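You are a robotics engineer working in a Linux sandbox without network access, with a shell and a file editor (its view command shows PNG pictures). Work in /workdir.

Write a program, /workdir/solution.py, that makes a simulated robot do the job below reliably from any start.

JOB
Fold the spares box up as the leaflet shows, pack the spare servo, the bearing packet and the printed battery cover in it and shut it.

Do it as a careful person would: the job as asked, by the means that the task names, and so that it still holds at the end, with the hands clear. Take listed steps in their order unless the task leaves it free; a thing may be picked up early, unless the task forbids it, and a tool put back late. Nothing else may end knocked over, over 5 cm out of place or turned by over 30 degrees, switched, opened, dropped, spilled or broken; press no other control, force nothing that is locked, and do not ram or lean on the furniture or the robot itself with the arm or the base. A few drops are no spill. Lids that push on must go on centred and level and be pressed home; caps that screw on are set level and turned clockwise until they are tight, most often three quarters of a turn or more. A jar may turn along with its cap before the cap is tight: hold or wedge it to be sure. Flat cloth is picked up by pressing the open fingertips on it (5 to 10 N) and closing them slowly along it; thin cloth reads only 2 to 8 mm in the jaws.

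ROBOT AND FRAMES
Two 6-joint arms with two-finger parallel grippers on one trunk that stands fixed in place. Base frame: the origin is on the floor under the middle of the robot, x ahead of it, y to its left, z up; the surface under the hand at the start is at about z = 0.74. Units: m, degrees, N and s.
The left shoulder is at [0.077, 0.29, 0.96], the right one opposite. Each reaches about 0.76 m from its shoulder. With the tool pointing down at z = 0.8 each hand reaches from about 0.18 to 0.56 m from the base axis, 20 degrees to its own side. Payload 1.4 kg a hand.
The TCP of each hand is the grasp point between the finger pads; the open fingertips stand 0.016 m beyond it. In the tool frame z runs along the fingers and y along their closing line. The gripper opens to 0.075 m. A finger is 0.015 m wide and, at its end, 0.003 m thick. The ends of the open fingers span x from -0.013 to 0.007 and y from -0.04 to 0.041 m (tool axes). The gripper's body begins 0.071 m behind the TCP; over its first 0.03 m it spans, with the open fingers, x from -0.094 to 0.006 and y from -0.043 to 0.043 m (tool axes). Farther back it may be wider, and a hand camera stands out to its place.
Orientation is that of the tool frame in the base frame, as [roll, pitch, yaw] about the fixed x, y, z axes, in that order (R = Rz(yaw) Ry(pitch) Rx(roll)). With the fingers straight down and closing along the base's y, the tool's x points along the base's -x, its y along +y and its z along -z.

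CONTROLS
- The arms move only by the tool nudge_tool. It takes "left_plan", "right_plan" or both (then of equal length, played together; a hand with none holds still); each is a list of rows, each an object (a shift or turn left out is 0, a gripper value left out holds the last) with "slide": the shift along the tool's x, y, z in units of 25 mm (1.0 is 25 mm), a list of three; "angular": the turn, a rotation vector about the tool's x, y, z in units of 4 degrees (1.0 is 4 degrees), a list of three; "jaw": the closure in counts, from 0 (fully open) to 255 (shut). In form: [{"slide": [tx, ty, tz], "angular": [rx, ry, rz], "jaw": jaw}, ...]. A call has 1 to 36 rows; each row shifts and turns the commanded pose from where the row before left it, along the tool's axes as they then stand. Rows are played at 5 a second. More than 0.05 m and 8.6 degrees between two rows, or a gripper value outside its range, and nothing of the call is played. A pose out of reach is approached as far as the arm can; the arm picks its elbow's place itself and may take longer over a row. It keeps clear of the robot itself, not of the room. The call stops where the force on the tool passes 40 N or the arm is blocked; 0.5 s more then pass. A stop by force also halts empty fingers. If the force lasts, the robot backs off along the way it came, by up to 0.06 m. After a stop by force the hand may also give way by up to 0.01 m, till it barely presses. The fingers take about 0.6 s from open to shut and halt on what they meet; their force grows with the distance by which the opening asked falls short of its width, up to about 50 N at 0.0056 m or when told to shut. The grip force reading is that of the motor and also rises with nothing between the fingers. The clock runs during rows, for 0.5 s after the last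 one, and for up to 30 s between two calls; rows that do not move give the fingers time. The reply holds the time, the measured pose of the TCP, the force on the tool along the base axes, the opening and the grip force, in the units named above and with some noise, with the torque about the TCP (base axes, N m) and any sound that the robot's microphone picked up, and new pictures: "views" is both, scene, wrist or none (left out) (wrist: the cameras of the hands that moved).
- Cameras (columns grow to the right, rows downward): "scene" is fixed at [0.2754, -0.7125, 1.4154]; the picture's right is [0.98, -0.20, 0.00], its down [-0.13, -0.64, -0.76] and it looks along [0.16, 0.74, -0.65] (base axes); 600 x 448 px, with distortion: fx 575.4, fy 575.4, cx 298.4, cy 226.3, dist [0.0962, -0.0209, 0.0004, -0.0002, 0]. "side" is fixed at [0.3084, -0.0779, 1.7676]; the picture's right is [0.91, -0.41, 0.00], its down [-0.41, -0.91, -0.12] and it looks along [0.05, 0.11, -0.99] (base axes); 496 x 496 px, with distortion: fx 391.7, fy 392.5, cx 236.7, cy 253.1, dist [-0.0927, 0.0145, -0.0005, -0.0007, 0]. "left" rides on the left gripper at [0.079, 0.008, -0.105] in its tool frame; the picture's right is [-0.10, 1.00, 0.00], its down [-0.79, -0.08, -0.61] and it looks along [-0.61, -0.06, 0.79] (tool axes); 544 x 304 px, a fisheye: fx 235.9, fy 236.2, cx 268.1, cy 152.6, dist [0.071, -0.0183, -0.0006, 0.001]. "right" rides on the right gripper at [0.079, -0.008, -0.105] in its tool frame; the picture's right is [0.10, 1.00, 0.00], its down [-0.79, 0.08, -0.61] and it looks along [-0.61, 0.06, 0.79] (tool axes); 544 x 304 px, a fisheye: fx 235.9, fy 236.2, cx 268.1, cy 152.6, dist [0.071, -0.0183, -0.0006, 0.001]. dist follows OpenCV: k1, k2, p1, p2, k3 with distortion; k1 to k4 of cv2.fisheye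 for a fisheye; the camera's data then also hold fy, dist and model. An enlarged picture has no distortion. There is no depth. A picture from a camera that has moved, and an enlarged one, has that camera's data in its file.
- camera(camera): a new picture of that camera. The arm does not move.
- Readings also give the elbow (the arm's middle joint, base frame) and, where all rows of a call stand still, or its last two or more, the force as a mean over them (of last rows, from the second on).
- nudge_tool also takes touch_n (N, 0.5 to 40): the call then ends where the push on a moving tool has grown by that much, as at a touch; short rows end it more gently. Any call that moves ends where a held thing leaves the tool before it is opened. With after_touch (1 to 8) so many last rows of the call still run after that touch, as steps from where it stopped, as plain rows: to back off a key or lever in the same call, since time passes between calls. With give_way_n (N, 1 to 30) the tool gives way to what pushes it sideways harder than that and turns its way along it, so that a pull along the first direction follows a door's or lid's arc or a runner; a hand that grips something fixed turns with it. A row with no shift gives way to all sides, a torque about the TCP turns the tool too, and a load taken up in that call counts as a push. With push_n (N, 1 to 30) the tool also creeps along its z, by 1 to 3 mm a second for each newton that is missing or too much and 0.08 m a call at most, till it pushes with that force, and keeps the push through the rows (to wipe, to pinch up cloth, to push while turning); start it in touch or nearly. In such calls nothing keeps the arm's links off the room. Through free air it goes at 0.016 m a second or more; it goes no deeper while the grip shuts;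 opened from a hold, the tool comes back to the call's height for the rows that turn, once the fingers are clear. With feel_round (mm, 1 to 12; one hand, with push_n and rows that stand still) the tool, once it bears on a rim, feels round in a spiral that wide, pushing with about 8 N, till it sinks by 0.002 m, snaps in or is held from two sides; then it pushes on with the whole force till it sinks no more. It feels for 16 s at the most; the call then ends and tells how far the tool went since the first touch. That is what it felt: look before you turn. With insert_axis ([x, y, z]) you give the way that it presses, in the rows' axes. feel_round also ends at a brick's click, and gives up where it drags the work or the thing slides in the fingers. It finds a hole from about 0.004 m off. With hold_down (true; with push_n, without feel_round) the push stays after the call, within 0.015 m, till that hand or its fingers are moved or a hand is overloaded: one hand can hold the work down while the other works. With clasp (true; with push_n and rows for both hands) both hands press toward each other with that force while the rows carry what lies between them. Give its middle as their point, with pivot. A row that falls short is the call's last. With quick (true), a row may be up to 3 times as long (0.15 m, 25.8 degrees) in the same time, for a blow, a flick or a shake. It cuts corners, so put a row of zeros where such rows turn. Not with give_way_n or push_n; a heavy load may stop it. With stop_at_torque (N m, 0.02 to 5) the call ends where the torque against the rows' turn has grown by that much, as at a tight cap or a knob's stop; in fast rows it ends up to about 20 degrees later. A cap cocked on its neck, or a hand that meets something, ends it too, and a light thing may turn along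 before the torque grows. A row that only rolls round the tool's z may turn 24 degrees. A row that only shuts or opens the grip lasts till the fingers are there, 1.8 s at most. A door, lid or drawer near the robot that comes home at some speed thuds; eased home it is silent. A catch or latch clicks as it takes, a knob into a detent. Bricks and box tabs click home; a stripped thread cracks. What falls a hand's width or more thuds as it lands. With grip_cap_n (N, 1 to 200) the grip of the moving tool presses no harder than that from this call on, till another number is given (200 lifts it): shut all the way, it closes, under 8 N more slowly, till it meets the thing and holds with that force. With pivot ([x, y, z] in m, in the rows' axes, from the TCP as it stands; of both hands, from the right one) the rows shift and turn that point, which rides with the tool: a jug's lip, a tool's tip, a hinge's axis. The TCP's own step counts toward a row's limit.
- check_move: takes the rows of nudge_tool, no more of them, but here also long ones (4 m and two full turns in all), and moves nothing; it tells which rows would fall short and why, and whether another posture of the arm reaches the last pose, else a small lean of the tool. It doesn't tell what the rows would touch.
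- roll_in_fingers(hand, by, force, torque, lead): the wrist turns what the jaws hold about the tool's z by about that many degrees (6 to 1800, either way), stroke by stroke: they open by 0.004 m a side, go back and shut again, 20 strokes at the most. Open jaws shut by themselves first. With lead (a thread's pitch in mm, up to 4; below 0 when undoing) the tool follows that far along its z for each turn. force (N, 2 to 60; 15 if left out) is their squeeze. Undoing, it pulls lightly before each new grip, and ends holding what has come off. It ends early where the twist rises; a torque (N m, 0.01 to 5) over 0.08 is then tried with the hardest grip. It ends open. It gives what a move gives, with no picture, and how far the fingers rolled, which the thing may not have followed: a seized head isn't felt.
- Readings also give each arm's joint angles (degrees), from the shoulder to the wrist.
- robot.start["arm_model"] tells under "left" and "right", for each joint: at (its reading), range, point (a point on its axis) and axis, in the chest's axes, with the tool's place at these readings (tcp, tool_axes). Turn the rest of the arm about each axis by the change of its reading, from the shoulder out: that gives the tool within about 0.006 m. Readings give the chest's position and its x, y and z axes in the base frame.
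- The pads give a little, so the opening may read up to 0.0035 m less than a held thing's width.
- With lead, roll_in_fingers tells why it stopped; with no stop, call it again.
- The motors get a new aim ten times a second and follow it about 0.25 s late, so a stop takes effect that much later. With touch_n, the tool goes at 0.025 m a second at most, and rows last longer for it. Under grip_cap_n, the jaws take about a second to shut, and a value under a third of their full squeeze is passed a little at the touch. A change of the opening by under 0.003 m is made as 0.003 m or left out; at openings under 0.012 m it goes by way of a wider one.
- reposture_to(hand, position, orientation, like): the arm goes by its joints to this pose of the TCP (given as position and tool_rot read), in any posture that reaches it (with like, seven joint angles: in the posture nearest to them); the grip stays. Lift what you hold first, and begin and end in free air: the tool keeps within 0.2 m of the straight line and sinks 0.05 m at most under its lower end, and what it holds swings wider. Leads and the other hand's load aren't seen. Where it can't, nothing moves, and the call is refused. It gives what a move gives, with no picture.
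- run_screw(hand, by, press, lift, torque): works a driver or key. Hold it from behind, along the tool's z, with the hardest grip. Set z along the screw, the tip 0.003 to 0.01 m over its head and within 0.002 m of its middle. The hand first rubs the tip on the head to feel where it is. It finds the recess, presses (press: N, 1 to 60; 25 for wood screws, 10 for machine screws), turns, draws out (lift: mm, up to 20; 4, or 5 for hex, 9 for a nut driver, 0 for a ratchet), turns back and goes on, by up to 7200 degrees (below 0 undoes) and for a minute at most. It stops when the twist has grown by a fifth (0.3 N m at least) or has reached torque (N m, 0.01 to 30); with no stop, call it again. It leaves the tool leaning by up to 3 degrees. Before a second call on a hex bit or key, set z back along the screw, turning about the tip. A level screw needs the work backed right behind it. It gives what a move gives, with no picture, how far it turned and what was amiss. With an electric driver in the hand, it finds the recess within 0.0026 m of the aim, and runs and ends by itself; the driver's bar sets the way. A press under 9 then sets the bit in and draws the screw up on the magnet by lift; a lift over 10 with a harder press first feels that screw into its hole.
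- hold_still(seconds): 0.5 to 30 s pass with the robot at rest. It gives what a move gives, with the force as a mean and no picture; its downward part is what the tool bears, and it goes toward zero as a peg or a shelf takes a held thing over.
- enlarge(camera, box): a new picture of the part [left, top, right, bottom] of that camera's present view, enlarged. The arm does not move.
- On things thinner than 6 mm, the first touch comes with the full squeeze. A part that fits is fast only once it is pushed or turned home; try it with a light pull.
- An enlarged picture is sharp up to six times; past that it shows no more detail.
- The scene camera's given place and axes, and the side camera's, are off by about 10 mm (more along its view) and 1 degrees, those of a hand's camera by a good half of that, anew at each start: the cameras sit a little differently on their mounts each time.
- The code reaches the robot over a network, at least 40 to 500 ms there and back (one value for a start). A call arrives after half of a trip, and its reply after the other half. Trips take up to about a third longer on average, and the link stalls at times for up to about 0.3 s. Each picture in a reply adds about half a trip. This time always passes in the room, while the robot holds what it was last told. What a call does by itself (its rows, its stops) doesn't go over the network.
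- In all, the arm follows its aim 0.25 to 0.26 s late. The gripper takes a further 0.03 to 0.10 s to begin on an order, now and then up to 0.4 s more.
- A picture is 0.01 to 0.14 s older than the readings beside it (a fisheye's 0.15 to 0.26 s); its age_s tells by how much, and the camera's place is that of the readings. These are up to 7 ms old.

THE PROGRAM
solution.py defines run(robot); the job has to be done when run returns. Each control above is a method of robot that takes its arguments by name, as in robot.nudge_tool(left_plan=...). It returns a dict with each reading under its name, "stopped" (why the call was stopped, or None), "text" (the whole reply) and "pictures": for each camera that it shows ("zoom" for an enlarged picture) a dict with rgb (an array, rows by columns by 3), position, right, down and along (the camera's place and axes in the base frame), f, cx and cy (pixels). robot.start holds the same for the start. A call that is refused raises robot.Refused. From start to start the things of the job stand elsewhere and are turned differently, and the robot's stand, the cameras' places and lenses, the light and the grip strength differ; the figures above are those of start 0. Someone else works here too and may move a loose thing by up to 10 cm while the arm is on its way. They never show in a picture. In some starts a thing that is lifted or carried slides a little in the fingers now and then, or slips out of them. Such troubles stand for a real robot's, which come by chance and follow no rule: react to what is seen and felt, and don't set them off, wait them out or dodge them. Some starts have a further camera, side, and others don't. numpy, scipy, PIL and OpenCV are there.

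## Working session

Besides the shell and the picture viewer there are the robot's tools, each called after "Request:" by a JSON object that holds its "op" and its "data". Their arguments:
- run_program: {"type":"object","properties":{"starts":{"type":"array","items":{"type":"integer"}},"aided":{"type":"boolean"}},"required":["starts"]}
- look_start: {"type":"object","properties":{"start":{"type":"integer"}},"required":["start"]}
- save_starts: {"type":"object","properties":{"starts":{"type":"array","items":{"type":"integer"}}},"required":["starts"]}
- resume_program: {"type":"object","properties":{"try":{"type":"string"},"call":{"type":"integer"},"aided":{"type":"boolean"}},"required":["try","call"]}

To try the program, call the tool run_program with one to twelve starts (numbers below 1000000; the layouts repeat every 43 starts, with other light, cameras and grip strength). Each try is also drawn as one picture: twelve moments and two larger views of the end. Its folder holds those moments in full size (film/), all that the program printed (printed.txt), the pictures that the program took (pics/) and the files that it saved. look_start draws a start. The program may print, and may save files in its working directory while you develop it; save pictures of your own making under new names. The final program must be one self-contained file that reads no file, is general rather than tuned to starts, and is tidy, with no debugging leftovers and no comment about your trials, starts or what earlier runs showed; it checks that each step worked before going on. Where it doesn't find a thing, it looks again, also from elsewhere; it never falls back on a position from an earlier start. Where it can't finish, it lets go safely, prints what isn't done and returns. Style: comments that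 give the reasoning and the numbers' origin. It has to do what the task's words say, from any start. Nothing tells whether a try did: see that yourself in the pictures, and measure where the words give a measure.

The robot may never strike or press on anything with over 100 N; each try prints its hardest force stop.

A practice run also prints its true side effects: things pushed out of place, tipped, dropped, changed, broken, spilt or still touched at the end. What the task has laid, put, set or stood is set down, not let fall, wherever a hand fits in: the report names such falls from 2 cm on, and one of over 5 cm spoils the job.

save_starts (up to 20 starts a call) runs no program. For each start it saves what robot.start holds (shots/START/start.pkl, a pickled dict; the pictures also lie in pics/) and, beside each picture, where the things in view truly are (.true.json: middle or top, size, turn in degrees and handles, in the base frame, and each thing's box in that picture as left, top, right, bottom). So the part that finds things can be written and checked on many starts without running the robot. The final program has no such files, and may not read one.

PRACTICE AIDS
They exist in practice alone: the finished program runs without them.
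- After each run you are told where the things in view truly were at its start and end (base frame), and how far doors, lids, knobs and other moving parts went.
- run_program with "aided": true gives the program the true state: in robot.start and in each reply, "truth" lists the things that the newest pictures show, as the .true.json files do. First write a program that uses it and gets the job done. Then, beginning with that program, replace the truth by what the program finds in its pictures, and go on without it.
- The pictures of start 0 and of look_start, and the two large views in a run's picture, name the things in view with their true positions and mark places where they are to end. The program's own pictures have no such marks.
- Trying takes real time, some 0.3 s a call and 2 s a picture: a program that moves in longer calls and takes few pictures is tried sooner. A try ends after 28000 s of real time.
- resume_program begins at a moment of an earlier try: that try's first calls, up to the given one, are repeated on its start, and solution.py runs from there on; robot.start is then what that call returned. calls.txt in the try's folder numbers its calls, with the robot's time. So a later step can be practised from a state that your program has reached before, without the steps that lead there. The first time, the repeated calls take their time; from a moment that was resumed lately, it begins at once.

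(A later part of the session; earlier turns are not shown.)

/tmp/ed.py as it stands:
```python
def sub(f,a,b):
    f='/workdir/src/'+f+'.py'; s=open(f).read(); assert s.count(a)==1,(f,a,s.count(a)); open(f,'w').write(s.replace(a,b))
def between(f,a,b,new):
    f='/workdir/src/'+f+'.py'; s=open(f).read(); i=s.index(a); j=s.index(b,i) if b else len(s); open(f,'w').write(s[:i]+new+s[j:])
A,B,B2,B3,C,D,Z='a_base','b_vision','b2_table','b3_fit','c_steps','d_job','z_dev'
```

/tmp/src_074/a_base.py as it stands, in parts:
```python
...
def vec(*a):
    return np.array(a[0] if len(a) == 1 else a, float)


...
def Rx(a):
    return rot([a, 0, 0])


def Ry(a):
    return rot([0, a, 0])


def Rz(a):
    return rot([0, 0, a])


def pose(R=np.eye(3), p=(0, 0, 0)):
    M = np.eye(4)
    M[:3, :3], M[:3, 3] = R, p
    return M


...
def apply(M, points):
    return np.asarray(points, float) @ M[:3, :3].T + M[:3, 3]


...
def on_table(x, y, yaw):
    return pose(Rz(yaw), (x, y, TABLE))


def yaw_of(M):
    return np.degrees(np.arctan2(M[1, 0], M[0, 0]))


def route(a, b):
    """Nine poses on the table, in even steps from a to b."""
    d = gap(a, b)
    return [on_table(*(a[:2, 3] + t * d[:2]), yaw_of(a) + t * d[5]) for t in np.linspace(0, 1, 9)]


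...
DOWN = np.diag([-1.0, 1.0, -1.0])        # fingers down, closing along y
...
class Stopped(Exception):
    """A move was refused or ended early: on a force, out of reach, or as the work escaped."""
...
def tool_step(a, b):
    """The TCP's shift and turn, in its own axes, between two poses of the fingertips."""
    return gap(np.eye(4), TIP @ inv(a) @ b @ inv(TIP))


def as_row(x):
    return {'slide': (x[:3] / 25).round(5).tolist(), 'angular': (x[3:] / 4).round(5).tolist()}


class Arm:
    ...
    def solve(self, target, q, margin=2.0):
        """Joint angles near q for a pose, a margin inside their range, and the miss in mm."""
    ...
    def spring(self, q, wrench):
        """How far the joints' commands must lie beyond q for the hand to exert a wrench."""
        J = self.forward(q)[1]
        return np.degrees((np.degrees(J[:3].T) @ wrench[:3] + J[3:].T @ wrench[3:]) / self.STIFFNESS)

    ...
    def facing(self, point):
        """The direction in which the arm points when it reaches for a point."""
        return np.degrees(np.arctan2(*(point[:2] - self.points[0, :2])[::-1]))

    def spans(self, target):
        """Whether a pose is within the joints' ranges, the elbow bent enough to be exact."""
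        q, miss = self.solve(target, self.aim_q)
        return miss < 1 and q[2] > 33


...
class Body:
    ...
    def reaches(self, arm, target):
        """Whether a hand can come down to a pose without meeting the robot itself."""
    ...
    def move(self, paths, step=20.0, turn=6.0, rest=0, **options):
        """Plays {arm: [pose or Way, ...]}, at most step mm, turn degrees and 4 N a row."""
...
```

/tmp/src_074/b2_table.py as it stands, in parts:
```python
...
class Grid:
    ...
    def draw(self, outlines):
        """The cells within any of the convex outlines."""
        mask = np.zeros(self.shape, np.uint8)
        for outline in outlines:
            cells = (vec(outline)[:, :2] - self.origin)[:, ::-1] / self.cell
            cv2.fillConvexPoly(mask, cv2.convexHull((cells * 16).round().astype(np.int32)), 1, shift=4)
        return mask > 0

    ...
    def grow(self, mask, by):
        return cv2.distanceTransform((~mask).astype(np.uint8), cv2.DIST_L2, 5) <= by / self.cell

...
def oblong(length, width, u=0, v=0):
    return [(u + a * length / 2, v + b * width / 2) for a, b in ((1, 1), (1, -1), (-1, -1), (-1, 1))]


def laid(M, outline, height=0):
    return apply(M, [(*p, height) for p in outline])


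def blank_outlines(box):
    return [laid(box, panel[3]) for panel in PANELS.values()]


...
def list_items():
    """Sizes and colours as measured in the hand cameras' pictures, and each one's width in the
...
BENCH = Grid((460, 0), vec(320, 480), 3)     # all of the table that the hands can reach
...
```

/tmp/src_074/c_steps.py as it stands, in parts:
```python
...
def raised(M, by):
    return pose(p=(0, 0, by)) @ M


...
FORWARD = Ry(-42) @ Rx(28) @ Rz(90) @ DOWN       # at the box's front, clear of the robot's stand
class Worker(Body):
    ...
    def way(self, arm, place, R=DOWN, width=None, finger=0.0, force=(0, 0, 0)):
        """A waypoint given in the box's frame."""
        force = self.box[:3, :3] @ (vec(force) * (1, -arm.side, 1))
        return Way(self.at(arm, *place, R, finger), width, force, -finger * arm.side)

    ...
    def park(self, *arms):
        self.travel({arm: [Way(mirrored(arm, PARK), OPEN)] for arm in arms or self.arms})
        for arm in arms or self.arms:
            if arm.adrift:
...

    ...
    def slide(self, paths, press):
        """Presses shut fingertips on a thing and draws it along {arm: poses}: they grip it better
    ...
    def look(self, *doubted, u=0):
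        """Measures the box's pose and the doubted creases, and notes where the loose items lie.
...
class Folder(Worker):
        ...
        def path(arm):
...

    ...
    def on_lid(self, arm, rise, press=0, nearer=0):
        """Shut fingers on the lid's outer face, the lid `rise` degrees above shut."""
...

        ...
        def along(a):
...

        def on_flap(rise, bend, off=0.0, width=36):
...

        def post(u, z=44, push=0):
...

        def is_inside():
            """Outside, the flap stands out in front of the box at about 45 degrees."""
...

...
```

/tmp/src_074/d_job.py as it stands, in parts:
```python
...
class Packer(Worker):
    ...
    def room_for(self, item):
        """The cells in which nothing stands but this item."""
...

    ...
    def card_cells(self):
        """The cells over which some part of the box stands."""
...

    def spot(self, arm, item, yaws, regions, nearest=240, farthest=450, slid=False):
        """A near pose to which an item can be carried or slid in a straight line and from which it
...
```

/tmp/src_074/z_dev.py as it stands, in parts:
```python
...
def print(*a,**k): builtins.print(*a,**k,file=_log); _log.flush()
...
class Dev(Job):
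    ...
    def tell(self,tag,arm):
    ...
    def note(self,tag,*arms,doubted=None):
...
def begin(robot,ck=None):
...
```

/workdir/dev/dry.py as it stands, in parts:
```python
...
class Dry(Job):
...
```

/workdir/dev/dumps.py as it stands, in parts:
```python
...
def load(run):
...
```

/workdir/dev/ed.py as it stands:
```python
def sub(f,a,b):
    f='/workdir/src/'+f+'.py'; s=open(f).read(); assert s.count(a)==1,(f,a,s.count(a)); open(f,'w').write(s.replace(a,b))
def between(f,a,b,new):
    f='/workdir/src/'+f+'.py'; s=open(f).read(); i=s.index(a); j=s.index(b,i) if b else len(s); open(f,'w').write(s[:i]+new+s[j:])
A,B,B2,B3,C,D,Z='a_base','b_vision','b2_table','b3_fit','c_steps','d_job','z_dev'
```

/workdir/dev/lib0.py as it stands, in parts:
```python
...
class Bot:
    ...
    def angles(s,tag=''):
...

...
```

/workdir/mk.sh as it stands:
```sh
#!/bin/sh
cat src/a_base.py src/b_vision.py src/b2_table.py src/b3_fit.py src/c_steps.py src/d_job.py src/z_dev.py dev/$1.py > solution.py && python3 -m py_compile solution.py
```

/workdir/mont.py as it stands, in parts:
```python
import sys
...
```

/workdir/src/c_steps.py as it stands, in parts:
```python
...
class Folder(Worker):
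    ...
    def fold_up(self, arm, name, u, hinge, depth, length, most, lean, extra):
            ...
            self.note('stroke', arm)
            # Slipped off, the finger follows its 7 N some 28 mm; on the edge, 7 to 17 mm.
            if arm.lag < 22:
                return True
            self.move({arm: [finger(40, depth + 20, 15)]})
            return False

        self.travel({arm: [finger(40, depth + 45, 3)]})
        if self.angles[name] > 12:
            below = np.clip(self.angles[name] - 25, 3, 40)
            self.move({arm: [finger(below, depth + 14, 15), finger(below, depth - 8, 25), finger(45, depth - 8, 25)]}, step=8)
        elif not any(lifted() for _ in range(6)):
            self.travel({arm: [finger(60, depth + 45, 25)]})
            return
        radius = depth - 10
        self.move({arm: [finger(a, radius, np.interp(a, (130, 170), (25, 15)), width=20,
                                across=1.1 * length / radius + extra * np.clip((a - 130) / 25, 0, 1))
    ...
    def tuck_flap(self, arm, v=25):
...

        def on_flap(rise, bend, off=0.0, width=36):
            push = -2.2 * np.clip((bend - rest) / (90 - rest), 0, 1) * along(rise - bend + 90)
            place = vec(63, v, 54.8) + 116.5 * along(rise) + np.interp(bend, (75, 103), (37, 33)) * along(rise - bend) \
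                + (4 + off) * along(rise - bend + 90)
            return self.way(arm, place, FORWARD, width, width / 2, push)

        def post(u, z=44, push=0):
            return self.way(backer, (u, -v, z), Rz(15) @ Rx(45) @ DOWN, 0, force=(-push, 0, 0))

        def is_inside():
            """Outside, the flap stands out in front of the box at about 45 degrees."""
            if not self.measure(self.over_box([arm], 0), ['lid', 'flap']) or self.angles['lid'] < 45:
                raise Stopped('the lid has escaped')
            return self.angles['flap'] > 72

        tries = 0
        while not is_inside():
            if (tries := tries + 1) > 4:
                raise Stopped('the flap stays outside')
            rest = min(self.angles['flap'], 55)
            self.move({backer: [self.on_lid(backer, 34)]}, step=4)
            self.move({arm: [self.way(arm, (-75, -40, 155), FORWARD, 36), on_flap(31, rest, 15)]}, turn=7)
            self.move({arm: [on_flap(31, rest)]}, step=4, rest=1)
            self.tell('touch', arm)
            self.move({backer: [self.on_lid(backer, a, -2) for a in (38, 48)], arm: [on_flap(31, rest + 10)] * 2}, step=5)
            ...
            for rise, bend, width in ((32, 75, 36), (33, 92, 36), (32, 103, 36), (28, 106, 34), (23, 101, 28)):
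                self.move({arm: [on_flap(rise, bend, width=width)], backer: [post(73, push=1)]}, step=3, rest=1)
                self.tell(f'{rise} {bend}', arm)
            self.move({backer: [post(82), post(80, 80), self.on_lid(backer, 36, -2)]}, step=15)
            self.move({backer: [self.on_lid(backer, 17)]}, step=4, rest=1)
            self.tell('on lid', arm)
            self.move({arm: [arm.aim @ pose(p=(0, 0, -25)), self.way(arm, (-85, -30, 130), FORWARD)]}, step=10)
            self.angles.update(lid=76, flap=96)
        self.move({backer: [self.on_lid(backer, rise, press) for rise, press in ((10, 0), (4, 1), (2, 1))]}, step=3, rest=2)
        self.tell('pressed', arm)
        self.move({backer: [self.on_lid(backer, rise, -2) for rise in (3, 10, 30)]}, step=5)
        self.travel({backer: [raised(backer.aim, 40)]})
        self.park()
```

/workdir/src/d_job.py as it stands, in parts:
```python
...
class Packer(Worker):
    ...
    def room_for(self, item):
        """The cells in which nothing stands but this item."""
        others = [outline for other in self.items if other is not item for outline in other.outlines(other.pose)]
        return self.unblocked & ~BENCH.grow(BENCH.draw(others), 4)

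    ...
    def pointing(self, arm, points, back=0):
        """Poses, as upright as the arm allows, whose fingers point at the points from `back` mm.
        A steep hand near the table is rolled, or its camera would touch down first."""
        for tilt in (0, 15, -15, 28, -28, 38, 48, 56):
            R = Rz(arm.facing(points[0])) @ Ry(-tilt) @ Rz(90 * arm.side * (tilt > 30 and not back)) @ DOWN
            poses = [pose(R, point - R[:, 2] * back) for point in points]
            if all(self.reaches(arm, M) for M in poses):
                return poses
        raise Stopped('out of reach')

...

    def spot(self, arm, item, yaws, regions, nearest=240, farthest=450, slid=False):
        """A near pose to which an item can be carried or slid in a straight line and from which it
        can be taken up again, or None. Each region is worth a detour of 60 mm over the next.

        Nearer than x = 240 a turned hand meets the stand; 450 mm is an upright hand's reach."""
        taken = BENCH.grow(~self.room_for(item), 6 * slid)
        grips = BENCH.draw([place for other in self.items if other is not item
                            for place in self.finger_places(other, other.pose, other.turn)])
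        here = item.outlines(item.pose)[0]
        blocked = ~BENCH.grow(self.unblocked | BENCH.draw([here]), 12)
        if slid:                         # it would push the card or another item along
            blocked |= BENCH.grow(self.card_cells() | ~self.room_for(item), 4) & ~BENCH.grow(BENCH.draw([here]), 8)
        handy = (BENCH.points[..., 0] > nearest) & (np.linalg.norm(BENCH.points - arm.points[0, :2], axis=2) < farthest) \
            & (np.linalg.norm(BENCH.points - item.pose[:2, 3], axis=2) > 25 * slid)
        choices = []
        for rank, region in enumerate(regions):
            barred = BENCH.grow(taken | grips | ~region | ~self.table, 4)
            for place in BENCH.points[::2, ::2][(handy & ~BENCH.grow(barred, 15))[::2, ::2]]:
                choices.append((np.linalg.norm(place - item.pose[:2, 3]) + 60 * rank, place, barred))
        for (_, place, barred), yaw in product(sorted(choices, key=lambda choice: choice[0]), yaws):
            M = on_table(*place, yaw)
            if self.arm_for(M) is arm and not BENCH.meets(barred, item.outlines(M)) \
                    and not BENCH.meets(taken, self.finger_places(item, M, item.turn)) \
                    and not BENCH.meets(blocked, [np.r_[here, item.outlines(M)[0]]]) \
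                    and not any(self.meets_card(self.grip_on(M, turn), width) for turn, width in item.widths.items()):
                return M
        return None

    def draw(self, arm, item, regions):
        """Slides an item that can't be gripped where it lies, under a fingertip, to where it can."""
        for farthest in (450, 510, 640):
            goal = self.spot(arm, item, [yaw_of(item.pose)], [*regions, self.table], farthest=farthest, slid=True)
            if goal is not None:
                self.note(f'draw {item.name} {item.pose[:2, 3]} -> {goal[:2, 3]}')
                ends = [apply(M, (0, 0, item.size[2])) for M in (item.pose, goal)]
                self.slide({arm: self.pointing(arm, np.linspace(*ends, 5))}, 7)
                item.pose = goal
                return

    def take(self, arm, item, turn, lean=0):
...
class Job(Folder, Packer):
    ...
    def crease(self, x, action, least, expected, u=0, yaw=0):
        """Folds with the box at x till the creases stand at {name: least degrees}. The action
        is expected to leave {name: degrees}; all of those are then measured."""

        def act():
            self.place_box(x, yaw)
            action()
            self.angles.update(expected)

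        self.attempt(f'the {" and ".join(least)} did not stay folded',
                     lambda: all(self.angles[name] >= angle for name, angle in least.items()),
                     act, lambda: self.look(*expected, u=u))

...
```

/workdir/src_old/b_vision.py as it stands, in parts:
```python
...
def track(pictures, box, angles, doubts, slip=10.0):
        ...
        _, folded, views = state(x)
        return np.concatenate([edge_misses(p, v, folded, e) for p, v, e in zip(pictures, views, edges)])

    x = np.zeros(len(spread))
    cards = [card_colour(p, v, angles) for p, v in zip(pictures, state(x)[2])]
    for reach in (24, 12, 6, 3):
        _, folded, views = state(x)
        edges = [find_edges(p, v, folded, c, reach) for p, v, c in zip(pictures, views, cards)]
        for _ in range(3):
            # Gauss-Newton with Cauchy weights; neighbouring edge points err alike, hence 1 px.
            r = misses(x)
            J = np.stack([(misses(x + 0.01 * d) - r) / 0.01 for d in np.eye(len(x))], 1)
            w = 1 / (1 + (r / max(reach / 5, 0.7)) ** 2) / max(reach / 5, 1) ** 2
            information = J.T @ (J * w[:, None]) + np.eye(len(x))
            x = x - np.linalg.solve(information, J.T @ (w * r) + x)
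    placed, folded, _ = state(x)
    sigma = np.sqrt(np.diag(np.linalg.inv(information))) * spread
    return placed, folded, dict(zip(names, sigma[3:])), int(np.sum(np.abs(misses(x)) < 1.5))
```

```bash
cd /workdir && for s in 3 1 16 17; do echo "# $s"; grep -E "flap most|folded.*[LR]w" runs/074_start$s/log.txt | grep -oE "(fl|[LR]w)[0-9]+" | tr '\n' ' '; echo; sed -n '/== packed/,$p' runs/074_start$s/log.txt | ./sq 110 | sed -n '6,15p'; done; for s in 2 9 11 8; do echo "# 073 $s";  sed -n '/== packed/,$p' runs/073_start$s/log.txt | ./sq 110 | sed -n '7,12p'; done
```

```text
# 3
fl99 Rw95 Lw95 
339 LOOK m0.04 lid=60 fl=46 ; db[2 -2 -1]
342 touch r37 off8 end[-82 97] P[-76 108] Q[-50 132] fl53 db[2 -2 -1]
345 backed r37 off7 end[-78 88] P[-74 100] Q[-47 123] fl64 db[2 -2 -1]
346 32 75 r36 off6 end[-73 77] P[-70 89] Q[-43 113] bk86 lid67 fl69 db[2 -2 -1]
347 33 92 r33 off7 end[-72 75] P[-67 90] Q[-40 113] Lbe90 db[6 -4 2]
348 32 103 r32 off6 end[-73 73] P[-67 88] Q[-41 111] db[9 -6 4]
349 28 106 r36 off7 end[-76 69] P[-73 81] Q[-47 105] lid71 db[14 -9 6]
350 23 101 r30 off8 end[-82 51] P[-76 68] Q[-54 88] lid79 fl58 db[15 -8 5]
352 on lid r33 off5 end[-86 57] P[-78 70] Q[-56 90] fl50 db[24 -7 3]
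354 LOOK m0.04 lid=81 fl=48 ; bk90 db[2 -1 0]
# 1
fl95 Rw94 Lw95 
482 LOOK m0.06 lid=61 fl=48 ; db[3 -1 -1]
485 touch r34 off7 end[-82 93] P[-74 104] Q[-47 129] fl54 db[3 -1 -1]
488 backed r33 off6 end[-80 85] P[-72 98] Q[-45 122] fl62 db[3 -1 -1]
489 32 75 r31 off5 end[-74 73] P[-67 87] Q[-40 111] lid64 fl74 db[3 -1 -1]
490 33 92 r28 off3 end[-61 68] P[-55 86] Q[-29 110] fl93 db[3 -1 -1]
491 32 103 r29 off2 end[-51 67] P[-48 85] Q[-22 109] fl104 db[3 -1 -1]
492 28 106 r26 off2 end[-46 59] P[-47 79] Q[-22 102] bk88 lid67 fl110 db[3 -1 -1]
493 23 101 r20 off3 end[-44 46] P[-48 72] Q[-28 92] lid73 fl113 db[3 0 -1]
495 on lid r9 off3 end[-56 33] P[-54 71] Q[-34 91] lid80 fl95 db[10 -1 -5]
497 LOOK m0.04 lid=80 fl=108(95) ; db[-2 1 0]
# 16
fl89 Rw91 Rw99 Lw95 
408 LOOK m0.05 lid=60 fl=46 ; db[4 -1 -1]
411 touch r38 off6 end[-83 99] P[-77 108] Q[-50 132] fl50 db[4 -1 -1]
414 backed r37 off6 end[-81 91] P[-76 101] Q[-49 124] fl57 db[4 -1 -1]
415 32 75 r36 off4 end[-75 81] P[-70 91] Q[-43 115] fl71 db[3 -1 -1]
416 33 92 r36 off4 end[-72 77] P[-67 88] Q[-40 111] bk85 Lbe90 lid67 db[6 -2 0]
417 32 103 r26 off6 end[-73 69] P[-64 88] Q[-37 112] lid70 db[8 -4 1] t3
418 28 106 r17 off9 end[-78 49] P[-66 78] Q[-40 102] lid78 fl65 db[10 -4 1] t7
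419 23 101 r29 off5 end[-83 53] P[-73 68] Q[-52 88] fl57 db[16 -3 0]
421 on lid r25 off5 end[-87 54] P[-72 70] Q[-51 90] fl47 db[19 -3 0]
423 LOOK m0.11 lid=76(81) fl=51(45) ; bk88 db[5 -3 0]
# 17
fl95 Rw95 Lw95 
409 LOOK m0.06 lid=60 fl=47 ; db[5 -3 -1]
412 touch r40 off7 end[-81 96] P[-78 105] Q[-53 128] fl55 db[5 -3 -1]
415 backed r40 off7 end[-81 87] P[-79 96] Q[-51 121] fl60 db[5 -3 -1]
416 32 75 r40 off6 end[-74 79] P[-73 88] Q[-46 112] lid64 fl70 db[5 -3 -1]
417 33 92 r40 off5 end[-73 76] P[-72 85] Q[-44 109] bk86 Lbe91 lid68 db[9 -5 1]
418 32 103 r35 off6 end[-73 72] P[-69 85] Q[-42 109] db[11 -7 3] t2
419 28 106 r34 off7 end[-78 60] P[-74 74] Q[-49 96] lid75 fl64 db[15 -7 3]
420 23 101 r30 off6 end[-83 52] P[-75 67] Q[-55 85] lid79 fl57 db[16 -7 3]
422 on lid r27 off5 end[-86 52] P[-74 68] Q[-54 86] fl51 db[20 -6 2]
424 LOOK m0.04 lid=80 fl=45 ; bk88 fl48
# 073 2
396 touch r33 off7 end[-83 104] P[-72 114] Q[-45 139] fl46 db[2 1 0]
399 backed r33 off6 end[-83 97] P[-73 108] Q[-45 132] fl51 db[2 1 0]
400 32 75 r31 off5 end[-76 77] P[-67 91] Q[-39 115] lid64 fl69 db[2 1 0]
401 33 92 r29 off4 end[-65 70] P[-59 86] Q[-31 111] bk88 fl85 db[2 2 -1]
402 32 103 r30 off3 end[-53 68] P[-50 84] Q[-23 109] fl100
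403 28 106 r27 off2 end[-50 60] P[-48 79] Q[-23 102] lid68 fl105
# 073 9
455 touch r33 off7 end[-85 97] P[-74 108] Q[-49 131] db[4 -1 0]
458 backed r32 off7 end[-83 88] P[-73 101] Q[-48 124] fl55 db[4 -1 0]
459 32 75 r29 off5 end[-77 76] P[-68 92] Q[-42 114] lid63 fl70 db[3 0 -1]
460 33 92 r27 off4 end[-67 67] P[-60 86] Q[-34 109] fl83 db[3 1 -1]
461 32 103 r26 off3 end[-56 64] P[-52 84] Q[-26 107] bk88 fl98 db[3 1 -1]
462 28 106 r26 off3 end[-52 58] P[-51 79] Q[-25 102] lid68 fl103 db[3 1 -1]
# 073 11
392 touch r32 off7 end[-87 98] P[-75 108] Q[-48 132] db[4 -2 0]
395 backed r32 off6 end[-85 91] P[-74 102] Q[-47 126] fl49 db[4 -2 0]
396 32 75 r31 off4 end[-78 79] P[-69 92] Q[-42 116] lid63 fl66 db[4 -2 0]
397 33 92 r28 off2 end[-69 71] P[-60 87] Q[-32 111] fl80 db[3 -1 -2]
398 32 103 r27 off1 end[-56 67] P[-50 86] Q[-23 110] bk88 fl97 db[3 -1 -2]
399 28 106 r27 off1 end[-54 59] P[-50 78] Q[-24 102] lid68 db[3 -1 -2]
# 073 8
468 touch r33 off7 end[-81 104] P[-71 114] Q[-43 139] fl49
471 backed r33 off7 end[-81 96] P[-71 108] Q[-44 132] bk88 lid63
472 32 75 r30 off5 end[-76 76] P[-67 90] Q[-39 115] lid66 fl67
473 33 92 r28 off3 end[-67 68] P[-59 85] Q[-31 109] fl82
474 32 103 r27 off2 end[-56 63] P[-52 82] Q[-24 107] fl96
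475 28 106 r25 off2 end[-52 58] P[-49 79] Q[-24 102] lid69 fl101
```

```bash
cd /workdir && echo "# 6"; sed -n '/== front/,$p' runs/074_start6/log.txt | ./sq 150 | head -30; echo "# 7"; ./sq 150 < runs/074_start7/log.txt | head -30; echo "# 15"; sed -n '/== wings/,$p' runs/074_start15/log.txt | ./sq 150 | head -40
```

```text
# 6
== front 200 t=543.3 [-1 0 -2] [1 0 -2]
204 wall |L[-3 85 22] w1 F[2 -2 2]
207 LOOK m0.04 ;
212 wall |L[-5 86 24] w1 F[0 -1 0]
215 under bk-2 t7 |R[279 -37 38] w74 F[-3 0 1]
220 hold bk0 lid4 fl14 db[4 0 0] |L[148 33 0] lag[8 -2 0] w30 F[-1 0 26]
225 flap most lid0 fl96 db[3 1 0] |R[252 -39 61] lag[0 3 7] w74 F[5 -1 -2]
230 LOOK m0.05 fl=54(48) ; db[-4 1 0]
== flap 231 t=614.9 [3 0 -3] [1 1 -1]
234 hold fl48 db[-4 1 0] |L[164 41 -2] lag[10 -2 2] w56 F[0 2 26]
239 stroke Rw20 db[-4 1 0] |R[183 -87 33] lag[3 -3 9] w75 F[1 -5 0]
240 most Rw4 db[-4 1 0] |R[173 -38 3] lag[12 0 2] w21 F[-3 -2 8]
241 folded db[-4 1 0] |R[185 -97 95] w75 F[1 1 -2]
245 LOOK m0.05 Rw=13(4) ; db[-3 -1 0]
249 hold db[-3 -1 0] |L[162 42 -1] lag[11 -1 1] w57 F[2 1 25]
252 most db[-3 -1 0] |R[171 -35 4] lag[14 1 2] w20 F[-2 -3 8]
253 folded db[-3 -1 0] |R[183 -95 95] w74 F[-5 -1 -1]
257 LOOK m0.04 Rw=14(6) ; db[-3 -1 0]
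261 hold db[-3 -1 0] |L[165 42 -1] lag[9 -2 1] w56 F[2 1 26]
264 most db[-3 -1 0] |R[171 -36 4] lag[14 0 2] w21 F[-2 -2 7]
265 folded db[-3 -1 0] |R[183 -95 94] w75 F[0 0 -2]
269 LOOK m0.04 Rw=13(6) ; db[-3 0 0]
FAILED the right wing did not stay folded
real 1278
# 7
3 blank 0.72 db[-3 -13 -1]
19 cal 0.94 db[-2 7 1]
line 0
22 cover [269 -234] 170 e[2 -2]0
22 servo [204 131] 96 e[1 -1]1
22 packet [331 205] 6 e[0 -2]-0
== cal 22 t=71.4 [0 -1 -1] [0 0 -2]
25 servo [205 128] 94 e[3 -3]-0
32 servo [205 130] 94 e[2 -1]-0
35 servo [206 131] 96 e[3 -1]1
42 servo [205 131] 94 e[3 -1]-0
45 servo [206 128] 96 e[3 -3]1
52 servo [205 130] 96 e[2 -2]1
55 servo [205 129] 94 e[3 -3]-0
62 servo [205 128] 94 e[2 -3]-0
65 servo [205 128] 94 e[2 -4]-0
72 servo [204 130] 94 e[2 -1]-0
FAILED the servo is in the way
real 209
# 15
== wings 247 t=673.4 [-1 0 -1] [3 3 -1]
251 wall |L[1 85 22] w1 F[3 -2 -2]
254 LOOK m0.04 ;
259 wall db[2 5 0] |L[17 84 28] w1 F[-1 -1 3]
 REACH 260 left miss 3 elbow 57 q[26 66 56 86 74 21]
260 tipped bk84 db[-52 -4 3] t84 |L[27 85 49] lag[-7 3 -6] w1 F[1 0 7]
 REACH 261 left miss 3 elbow 57 q[45 28 140 -31 125 29]
263 LOOK m0.08 bk=30 ; db[-2 -2 0]
== open 264 t=715.2 [0 2 -1] [0 1 -1]
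267 cover [295 -214] 28 e[-1 -2]0
271 grip db[-2 -2 0] |R[-92 -219 2] w43 F[1 -1 3]
275 set down bk30 db[-2 -2 0] |R[2 -46 8] w43 F[1 1 1]
280 cover [389 -40] 0 e[3 -1]-1
282 LOOK m0.07 bk=30 ;
286 servo [262 203] 163 e[1 3]-2
290 grip |L[-118 201 1] w0 F[0 0 0]
 BACK OFF ['<lambda>', 'pack'] the grip has missed
301 LOOK m0.07 bk=30 ;
305 servo [186 196] 166 e[2 4]-0
309 servo [185 196] 164 e[1 4]-2
312 draw servo [185 195.9] -> [242 198]
 BACK OFF ['shift', 'draw'] out of reach
327 LOOK m0.06 bk=30 ;
331 servo [186 195] 166 e[2 3]-0
335 servo [186 195] 166 e[2 3]-0
338 draw servo [186 194.8] -> [242 192]
 BACK OFF ['shift', 'draw'] out of reach
353 LOOK m0.06 bk=30 ;
357 servo [186 195] 162 e[2 4]-5
361 servo [186 195] 166 e[2 4]-0
364 draw servo [186.1 195.3] -> [242 198]
 BACK OFF ['shift', 'draw'] out of reach
379 LOOK m0.07 bk=29 ;
383 servo [186 195] 166 e[1 3]-0
387 servo [186 195] 164 e[1 3]-2
390 draw servo [185.7 195.3] -> [242 198]
 BACK OFF ['shift', 'draw'] out of reach
405 LOOK m0.06 bk=30 ;
409 servo [186 195] 163 e[1 4]-3
413 servo [186 195] 163 e[1 4]-3
```

```bash
cd /workdir && for s in 3 5; do echo "# 073 $s";  sed -n '/== packed/,$p' runs/073_start$s/log.txt | ./sq 100 | sed -n '6,13p'; done; for s in 3 16 17; do echo "# 074 $s";  sed -n '/== packed/,$p' runs/074_start$s/log.txt | ./sq 100 | sed -n '16,$p' | grep -E "touch|33 92|32 103|LOOK|BACK|pressed|NOTE" | head -9; done
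```

```text
# 073 3
377 LOOK m0.06 lid=60 fl=40 ; db[4 -2 0]
380 touch r34 off9 end[-86 102] P[-76 113] Q[-48 138] fl40 db[4 -2 0]
383 backed r33 off8 end[-87 93] P[-77 105] Q[-49 130] lid63 fl44 db[4 -2 0]
384 32 75 r23 off7 end[-86 73] P[-70 91] Q[-43 116] lid68 fl54 db[4 -2 0]
385 33 92 r10 off7 end[-88 58] P[-63 86] Q[-35 110] lid75 fl52 db[4 -2 0]
386 32 103 r-2 off7 end[-93 56] P[-53 85] Q[-26 110] lid80 fl38 db[4 -2 0]
387 28 106 r-7 off6 end[-94 51] P[-50 81] Q[-25 104] db[4 -2 0]
388 23 101 r-9 off4 end[-94 42] P[-50 74] Q[-29 94] lid84 db[3 -2 0]
# 073 5
418 LOOK m0.08 lid=60 fl=41 ;
421 touch r33 off8 end[-81 101] P[-71 113] Q[-44 137] fl53
424 backed r32 off7 end[-79 94] P[-69 107] Q[-43 131] fl60
425 32 75 r31 off5 end[-75 79] P[-67 93] Q[-40 117] lid63 fl70
426 33 92 r29 off4 end[-74 72] P[-64 87] Q[-37 111] bk86 Lbe90 lid70 Rbe90 db[2 0 0]
427 32 103 r16 off6 end[-77 57] P[-61 84] Q[-34 108] lid76 fl66 db[3 0 0] t5
428 28 106 r18 off8 end[-80 49] P[-66 75] Q[-40 98] lid80 fl61 db[6 -1 0] t5
429 23 101 r22 off6 end[-84 45] P[-71 66] Q[-49 85] lid82 fl54 db[10 -1 1]
# 074 3
357 touch r37 off10 end[-80 92] P[-76 105] Q[-48 130] bk85 lid67 db[2 -1 0]
362 33 92 r34 off7 end[-74 74] P[-69 87] Q[-41 111] db[6 -3 2]
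363 32 103 r36 off6 end[-74 75] P[-70 86] Q[-42 111] db[12 -7 3]
369 LOOK m0.05 lid=82 fl=47 ; fl50
372 touch r34 off9 end[-80 92] P[-72 105] Q[-45 130] lid67
377 33 92 r27 off4 end[-56 66] P[-52 86] Q[-24 110] fl94 db[-4 0 0]
378 32 103 r29 off2 end[-45 67] P[-44 85] Q[-17 110] fl107 db[-4 0 0]
384 LOOK m0.05 lid=76 fl=104(96) ; fl96 db[-3 0 0]
385 pressed r-135 off-18 end[-55 3] P[-32 184] Q[-32 184] bk88 lid94 fl86 db[-3 0 0]
# 074 16
426 touch r40 off8 end[-82 95] P[-78 104] Q[-51 129] bk86 lid67 fl45 db[5 -3 0]
431 33 92 r30 off3 end[-65 71] P[-58 87] Q[-30 111] fl82 db[2 -2 -1]
432 32 103 r28 off3 end[-54 67] P[-50 85] Q[-23 110] fl96 db[2 -2 -1]
438 LOOK m0.05 lid=77 fl=106(96) ;
439 pressed r-129 off-24 end[-55 7] P[-24 181] Q[-24 181] lid93 fl87
443 LOOK m0.03 bk=88 lid=91 fl=87 ; db[2 0 0]
# 074 17
427 touch r39 off7 end[-80 96] P[-76 105] Q[-49 129] bk85 lid66
432 33 92 r29 off4 end[-62 65] P[-57 82] Q[-30 106] fl87
433 32 103 r27 off3 end[-52 62] P[-49 81] Q[-22 105] fl100
439 LOOK m0.05 lid=77 fl=106(95) ; db[1 -2 0]
440 pressed r-126 off-22 end[-55 6] P[-27 178] Q[-27 178] bk88 lid93 fl86 db[1 -2 0]
444 LOOK m0.03 bk=86 lid=93 fl=101(86) ;
```

```bash
cd /workdir && cat > /tmp/e2.py <<'EOF'
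from ed import *
sub(C,"if self.angles[name] > 12:","if self.angles[name] > 25:       # a nearly flat panel is measured up to 10 degrees too high")
between(C,'''        def on_flap(rise''','''        def post(u''','''        def on_flap(rise, bend, off=0.0, width=46):
            """The lower finger pushes. The upper one stays clear of the corner, where it would
            catch, and only keeps the lid from rising."""
            push = -2.2 * np.clip((bend - rest) / (90 - rest), 0, 1) * along(rise - bend + 90)
            place = vec(63, v, 54.8) + 116.5 * along(rise) + 33 * along(rise - bend) + (4 + off) * along(rise - bend + 90)
            return self.way(arm, place, FORWARD, width, width / 2, push)

''')
between(C,'''        tries = 0
''','''        self.move({backer: [self.on_lid(backer, rise, press) for''','''        for _ in range(3):
            if is_inside():
                break
            first, rest = 180 - self.angles['back'] - self.angles['lid'], min(self.angles['flap'], 55)
            self.move({arm: [self.way(arm, (-75, -40, 165), FORWARD, 46), on_flap(first, rest, 18)]}, turn=7)
            self.move({arm: [on_flap(first, rest), on_flap(31, rest)]}, step=4, rest=1)
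            self.tell('touch', arm)
            self.move({backer: [self.on_lid(backer, a, -2) for a in (38, 48)], arm: [on_flap(31, rest + 10)] * 2}, step=5)
            self.move({backer: [post(70, 125), post(92, 80), post(86)]}, turn=7)
            self.move({backer: [post(73)]}, step=3, rest=1)
            self.tell('backed', arm)
            # The flap's end clears the wall from 101 degrees on; past 120 it would lose its spring.
            for rise, bend, width in ((32, 75, 46), (33, 92, 46), (32, 103, 46), (28, 106, 40), (23, 101, 28)):
                self.move({arm: [on_flap(rise, bend, width=width)], backer: [post(73, push=1)]}, step=3, rest=1)
                self.tell(f'{rise} {bend}', arm)
            self.move({backer: [post(82), post(80, 80), self.on_lid(backer, 36, -2)]}, step=15)
            self.move({backer: [self.on_lid(backer, 17)]}, step=4, rest=1)
            self.tell('on lid', arm)
            self.move({arm: [arm.aim @ pose(p=(0, 0, -25)), self.way(arm, (-85, -30, 130), FORWARD)]}, step=10)
            self.angles.update(lid=76, flap=96)
            if is_inside():
                break
            self.move({backer: [self.on_lid(backer, 34)]}, step=4)
            self.angles['lid'] = 63
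        else:
            raise Stopped('the flap stays outside')
''')
sub(D,"act, lambda: self.look(*expected, u=u))","act, lambda: self.look(*expected, u=u), 4)")
EOF
cd /tmp && python3 e2.py && cd /workdir && cat > dev/x21.py <<'EOF'
def experiment(robot):
    j=begin(robot); arm=j.left
    for y in (60,130,195,260):
        for x in (165,180,195):
            ok=[]; n=0
            for yaw,lean,tilt in product((-60,-30,0,30,60),(0,15,30),(0,-25)):
                M=pose(Rx(tilt)@Ry(lean)@Rz(yaw)@DOWN,(x,y,755))
                if arm.spans(M):
                    n+=1
                    if j.reaches(arm,M): ok.append(f'{yaw}/{lean}/{tilt}')
            print(x,y,n,' '.join(ok))
    for x,y,R in ((186,195,DOWN),(186,195,Rz(-40)@DOWN),(186,195,Rz(-40)@Ry(15)@DOWN),(200,130,Rz(-50)@DOWN)):
        M=pose(R,(x,y,755)); q,miss=arm.solve(M,arm.aim_q); above=raised(M,60)
        print(x,y,q.round(),round(miss),robot.check_move(left_plan=[as_row(tool_step(a,b)) for a,b in ((arm.sent,above),(above,M))])['text'][:260])
    print(arm.range)
EOF
./mk.sh x21; python3 mont.py /tmp/a.png 2 1 runs/074_start7/film/$(ls runs/074_start7/film | head -1) runs/074_start15/film/$(ls runs/074_start15/film | tail -1) ; ls runs/074_start7/film runs/074_start7/pics | head -40 | tr '\n' ' '
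```

```text
runs/074_start7/film: 00_0s.png 01_11s.png 02_17s.png 03_31s.png 04_44s.png 05_50s.png 06_71s.png 07_77s.png 08_90s.png 09_101s.png 10_108s.png 11_119s.png  runs/074_start7/pics: 000_left.json 000_left.png 000_right.json 000_right.png 000_scene.json 000_scene.png 000_side.json 000_side.png 001_left.json 001_left.png 001_right.json 001_right.png 002_left.json 002_left.png 002_right.json 002_right.png 004_left.json 004_left.png 004_right.json 004_right.png 005_left.json 005_left.png 007_left.json 007_left.png 008_left.json 
```

Request:
{"op": "run_program", "data": {"starts": [15], "aided": true}}

```text
start 15: the program ran to its end; ended at 59 s after 363 calls; force stops 0; side effects: none; picture: runs/075_start15/film.png
truly, at the start (base frame, m): spares box middle [0.38, -0.007, 0.741], turned -113.0 degrees; spare servo middle [0.264, 0.201, 0.75], turned 165.0 degrees; spares box inside top [0.381, -0.007, 0.742], turned -113.0 degrees; bearing packet middle [0.407, 0.2, 0.749], turned 156.0 degrees; printed battery cover middle [0.3, -0.211, 0.749], turned -62.0 degrees; spares box right side middle [0.336, -0.111, 0.741], turned to -0.0 degrees (shut 90.0, open 0.0); spares box left front ear middle [0.342, 0.132, 0.741], turned to -0.0 degrees (shut 90.0, open 0.0); spares box right front ear middle [0.254, -0.076, 0.741], turned to -0.0 degrees (shut 90.0, open 0.0); spares box front wall middle [0.298, 0.028, 0.741], turned to -0.0 degrees (shut 90.0, open 0.0); spares box right back ear middle [0.418, -0.145, 0.741], turned to 0.0 degrees (shut 90.0, open 0.0); spares box wall top middle [0.271, 0.039, 0.741], turned to -0.0 degrees (shut 90.0, open 0.0); spares box left side middle [0.424, 0.098, 0.741], turned to -0.0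 degrees (shut 90.0, open 0.0); spares box back wall middle [0.462, -0.041, 0.741], turned to -0.0 degrees (shut 90.0, open 0.0); white tray middle [0.365, 0.355, 0.758], turned -90.0 degrees; spares box inner wall middle [0.244, 0.051, 0.741], turned to -0.0 degrees (shut 90.0, open 0.0); spares box right lid wing middle [0.504, -0.17, 0.741], turned to 0.0 degrees (shut 90.0, open 0.0)
truly, at the end (base frame, m): spares box middle [0.38, -0.007, 0.741], turned -113.0 degrees; spare servo middle [0.264, 0.201, 0.75], turned 165.0 degrees; spares box inside top [0.381, -0.007, 0.742], turned -113.0 degrees; bearing packet middle [0.407, 0.2, 0.749], turned 156.0 degrees; printed battery cover middle [0.3, -0.211, 0.749], turned -62.0 degrees; spares box right side middle [0.336, -0.111, 0.741], turned to -0.0 degrees (shut 90.0, open 0.0); spares box left front ear middle [0.342, 0.132, 0.741], turned to -0.0 degrees (shut 90.0, open 0.0); spares box right front ear middle [0.254, -0.076, 0.741], turned to -0.0 degrees (shut 90.0, open 0.0); spares box front wall middle [0.298, 0.028, 0.741], turned to -0.0 degrees (shut 90.0, open 0.0); spares box right back ear middle [0.418, -0.145, 0.741], turned to 0.0 degrees (shut 90.0, open 0.0); spares box wall top middle [0.271, 0.039, 0.741], turned to -0.0 degrees (shut 90.0, open 0.0); spares box left side middle [0.424, 0.098, 0.741], turned to -0.0 degrees (shut 90.0, open 0.0); spares box back wall middle [0.462, -0.041, 0.741], turned to -0.0 degrees (shut 90.0, open 0.0); white tray middle [0.365, 0.355, 0.758], turned -90.0 degrees; spares box inner wall middle [0.244, 0.051, 0.741], turned to -0.0 degrees (shut 90.0, open 0.0); spares box right lid wing middle [0.504, -0.17, 0.741], turned to 0.0 degrees (shut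 90.0, open 0.0)
truly, parts that move: spares box right side turns from 90 (shut) to 0 (open) degrees: -0 at the start, -0 to -0 on the way, -0 at the end; spares box left front ear turns from 90 (shut) to 0 (open) degrees: -0 at the start, -0 to -0 on the way, -0 at the end; spares box right front ear turns from 90 (shut) to 0 (open) degrees: -0 at the start, -0 to -0 on the way, -0 at the end; spares box front wall turns from 90 (shut) to 0 (open) degrees: -0 at the start, -0 to -0 on the way, -0 at the end; spares box right back ear turns from 90 (shut) to 0 (open) degrees: 0 at the start, 0 to 0 on the way, 0 at the end; spares box wall top turns from 90 (shut) to 0 (open) degrees: -0 at the start, -0 to -0 on the way, -0 at the end; spares box left side turns from 90 (shut) to 0 (open) degrees: -0 at the start, -0 to -0 on the way, -0 at the end; spares box back wall turns from 90 (shut) to 0 (open) degrees: -0 at the start, -0 to -0 on the way, -0 at the end
```

```bash
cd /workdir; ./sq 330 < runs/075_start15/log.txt
```

```text
165 60 29 
180 60 30 0/0/0 0/0/-25 0/15/-25 0/30/-25
195 60 30 -30/30/-25 0/0/0 0/0/-25 0/15/-25 0/30/-25 30/15/0 30/15/-25 30/30/0 30/30/-25
165 130 30 
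180 130 30 0/0/0 0/15/0 0/15/-25 0/30/0 0/30/-25
195 130 30 -30/15/0 -30/30/0 -30/30/-25 0/0/0 0/0/-25 0/15/0 0/15/-25 0/30/0 0/30/-25 30/15/0 30/15/-25 30/30/0 30/30/-25
165 195 30 
180 195 30 0/0/0 0/15/0 0/30/0 0/30/-25
195 195 30 -30/15/0 -30/30/0 -30/30/-25 0/0/0 0/15/0 0/15/-25 0/30/0 0/30/-25 30/15/0 30/15/-25 30/30/0 30/30/-25
165 260 30 
180 260 30 0/30/0 0/30/-25
195 260 30 -30/15/0 -30/30/0 -30/30/-25 0/15/0 0/15/-25 0/30/0 0/30/-25 30/15/0 30/15/-25 30/30/0 30/30/-25
186 195 [32 9 151 20 90 32] 0 every row is in reach
186 195 [40 10 149 21 90 0] 0 left hand would fall short: row 1, 2 (row 1: the arm would meet the robot's body; short by 0.015 m and 3.0 degrees; no clear posture reaches the last pose from here)
186 195 [40 25 135 36 90 0] 0 left hand would fall short: row 1, 2 (row 1: the arm would meet the robot's body; short by 0.011 m and 2.0 degrees; no clear posture reaches the last pose from here; it does with the tool turned by [-1.0, 15.0, 3.0] degrees about the base axes)
200 130 [50 19 136 25 90 0] 0 left hand would fall short: row 1, 2 (row 1: the arm would meet the robot's body; short by 0.007 m and 2.0 degrees; no clear posture reaches the last pose from here; it does with the tool turned by [-19.0, 23.0, 0.0] degrees about the base axes)
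[[-148 173]
 [-88 118]
 [2 175]
 [-88 88]
 [2 178]
 [-118 118]]
real 132
```

View /tmp/a.png

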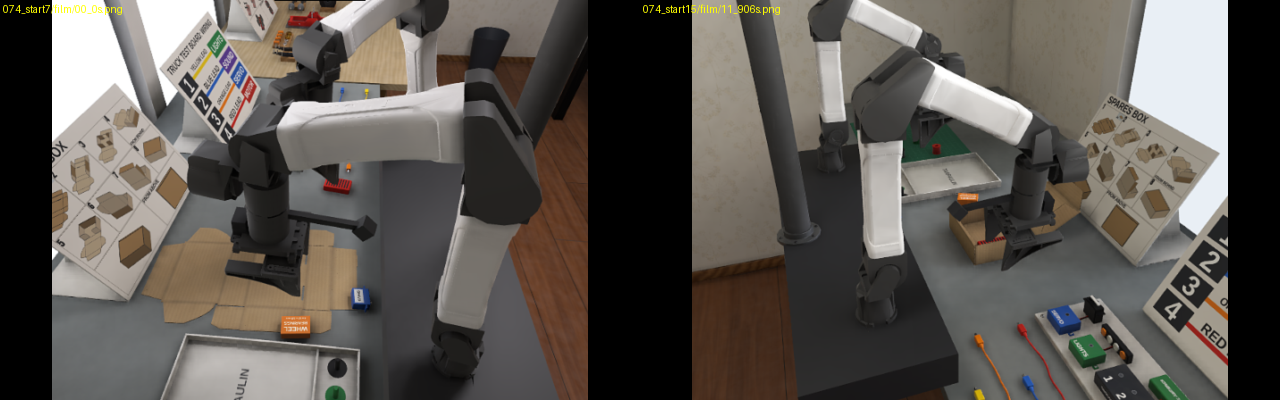

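```bash
cd /workdir && cat > /tmp/e3.py <<'EOF'
from ed import *
sub(D,'''        A steep hand near the table is rolled, or its camera would touch down first."""
        for tilt in (0, 15, -15, 28, -28, 38, 48, 56):
            R = Rz(arm.facing(points[0])) @ Ry(-tilt)''','''        A steep hand near the table is rolled, or its camera would touch down first. Close to the
        stand only a hand that is square to it fits."""
        for tilt, yaw in product((0, 15, -15, 28, -28, 38, 48, 56), (arm.facing(points[0]), 0)):
            R = Rz(yaw) @ Ry(-tilt)''')
sub(D,"def spot(self, arm, item, yaws, regions, nearest=240, farthest=450, slid=False):","def spot(self, arm, item, yaws, regions, nearest=240, farthest=450, slid_past=None):")
sub(D,'''        """A near pose to which an item can be carried or slid in a straight line and from which it
        can be taken up again, or None. Each region is worth a detour of 60 mm over the next.
''','''        """A near pose to which an item can be carried, or slid past the given cells, in a straight
        line and from which it can be taken up again, or None. Each region is worth a detour of
        60 mm over the next.
''')
sub(D,"        taken = BENCH.grow(~self.room_for(item), 6 * slid)\n","        slid = slid_past is not None\n        taken = BENCH.grow(~self.room_for(item), 6 * slid)\n")
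sub(D,'''        if slid:                         # it would push the card or another item along
            blocked |= BENCH.grow(self.card_cells() | ~self.room_for(item), 4)''','''        if slid:
            blocked |= BENCH.grow(slid_past | ~self.room_for(item), 4)''')
between(D,'''        """Slides an item that can't''','''                self.slide({arm: self.pointing''','''        """Slides an item that can't be gripped where it lies, under a fingertip, to where it can.
        It might push the card along, so it crosses that only if need be, and only while flat."""
        card, flat = self.card_cells(), max(self.angles.values()) < 25
        for farthest, cells in ((450, card), (510, card), (640, card), (510, card & (not flat))):
            goal = self.spot(arm, item, [yaw_of(item.pose)], [*regions, self.table], 240, farthest, cells)
            if goal is not None:
                self.note(f'draw {item.name} {item.pose[:2, 3]} -> {goal[:2, 3]}')
                ahead = np.clip(192 - item.pose[0, 3], 0, 12)    # no fingertip gets nearer than x = 180
                ends = [apply(M, (0, 0, item.size[2])) + (ahead, 0, 0) for M in (item.pose, goal)]
''')
EOF
cd /tmp && python3 e3.py && cd /workdir && cat > /tmp/t7.py <<'EOF'
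import sys; sys.path.insert(0,'/workdir/dev')
from dumps import *
import inspect, dumps
print(inspect.getsource(dumps.ck))
EOF
python3 /tmp/t7.py; cat /tmp/t4.py | head -40
```

```text
def ck(run,tag): return pickle.load(open(f'/workdir/runs/{run}/ck_{tag}.pkl','rb'))[0]

import sys; sys.path.insert(0,'/workdir/dev')
from dry import *
for line in (-80,-40,15):
    j=Dry(); j.line=line; j.box=on_table(335,line,0); j.items=[]; j.table=None; j.needed=np.zeros(BENCH.shape,bool); j.park()
    j.fold_box(); j.shut_box(); print(line,' | '.join(j.out))
```

```bash
cd /workdir && ./mk.sh x17 && cat dev/dry.py | head -40; cat > /tmp/t7.py <<'EOF'
import sys; sys.path.insert(0,'/workdir/dev')
from dry import *
import pickle
d,l,r=pickle.load(open('/workdir/runs/074_start7/ck_cal.pkl','rb'))
j=Dry(); its=list_items(); [i.__dict__.update(e) for i,e in zip(its,d['items'])]
for k in ('box','angles','table','unblocked','needed','line'): setattr(j,k,d[k])
j.items=its; j.reaches=lambda arm,M: arm.spans(M); j.note=lambda *a,**k: print(a[0]); j.park()
goal=on_table(335,j.line,0)
path = BENCH.grow(BENCH.draw([outline for M in route(j.box, goal) for outline in blank_outlines(M)]), 5)
deck = BENCH.draw([laid(j.box, oblong(250, 170, 105))])
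j.draw(j.left,its[1],(~path & ~j.needed, ~path, deck)); print(its[1].pose[:2,3])
EOF
python3 /tmp/t7.py
```

```text
"""dry run: IK only. usage: from dry import *"""
import os,pickle,sys
os.chdir('/tmp')
src=''.join(open(f'/workdir/src/{n}.py').read() for n in ('a_base','b_vision','b2_table','b3_fit','c_steps','d_job'))
exec(src,globals())
np.set_printoptions(precision=1,suppress=True,linewidth=200)
_row=Arm.row
def _checked(self,target,wrench,o):
    q,miss=self.solve(target,self.aim_q); self.trace.append((miss,q[2],np.minimum(q-self.range[:,0],self.range[:,1]-q).min(),*target[:3,3])); return _row(self,target,wrench,o)
Arm.row=_checked
class Dry(Job):
    def __init__(s,start=6):
        class Rb: pass
        r=Rb(); r.start=pickle.load(open(f'/workdir/shots/{start}/start.pkl','rb')); Job.__init__(s,r); s.out=[]
        for a in s.arms: a.trace=[]
    def call(s,control,**k):
        for a in s.arms: a.q=a.aim_q.copy(); a.reading=a.forward(a.q)[0]
        s.reply={'stopped':None,'text':''}; return s.reply
    def note(s,tag,*a):
        for a in s.arms:
            if a.trace:
                t=vec(a.trace); a.trace=[]
                if t[:,0].max()>1 or t[:,1].min()<45 or t[:,2].min()<6: s.out.append(f'{tag[:10]}:{a.name[0]} miss{t[:,0].max():.0f} el{t[:,1].min():.0f} lim{t[:,2].min():.0f}')
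    def measure(s,p,d):
        if "lid" in d and len(d)==2: s.k=1-s.__dict__.get("k",0); s.angles["flap"]=45 if s.k else 96
        return True
    def reposture(s,a,M): a.adrift=False
    def snap(s,*a): pass
    def true_angles(s): return {'back':90,'flap':90}
    def true_box(s): return s.box
    def tell(s,tag,*a): s.note(tag)
    def save(s,tag): s.note(tag); s.out.append(f'[{tag}]')
    def view_from(s,places,w=75): s.travel({a:[Way(M,w)] for a,M in places.items()}); s.note('view'); return []
draw servo [203.6 131. ] -> [242. 132.]
pressed
slid
[242. 132.]
```

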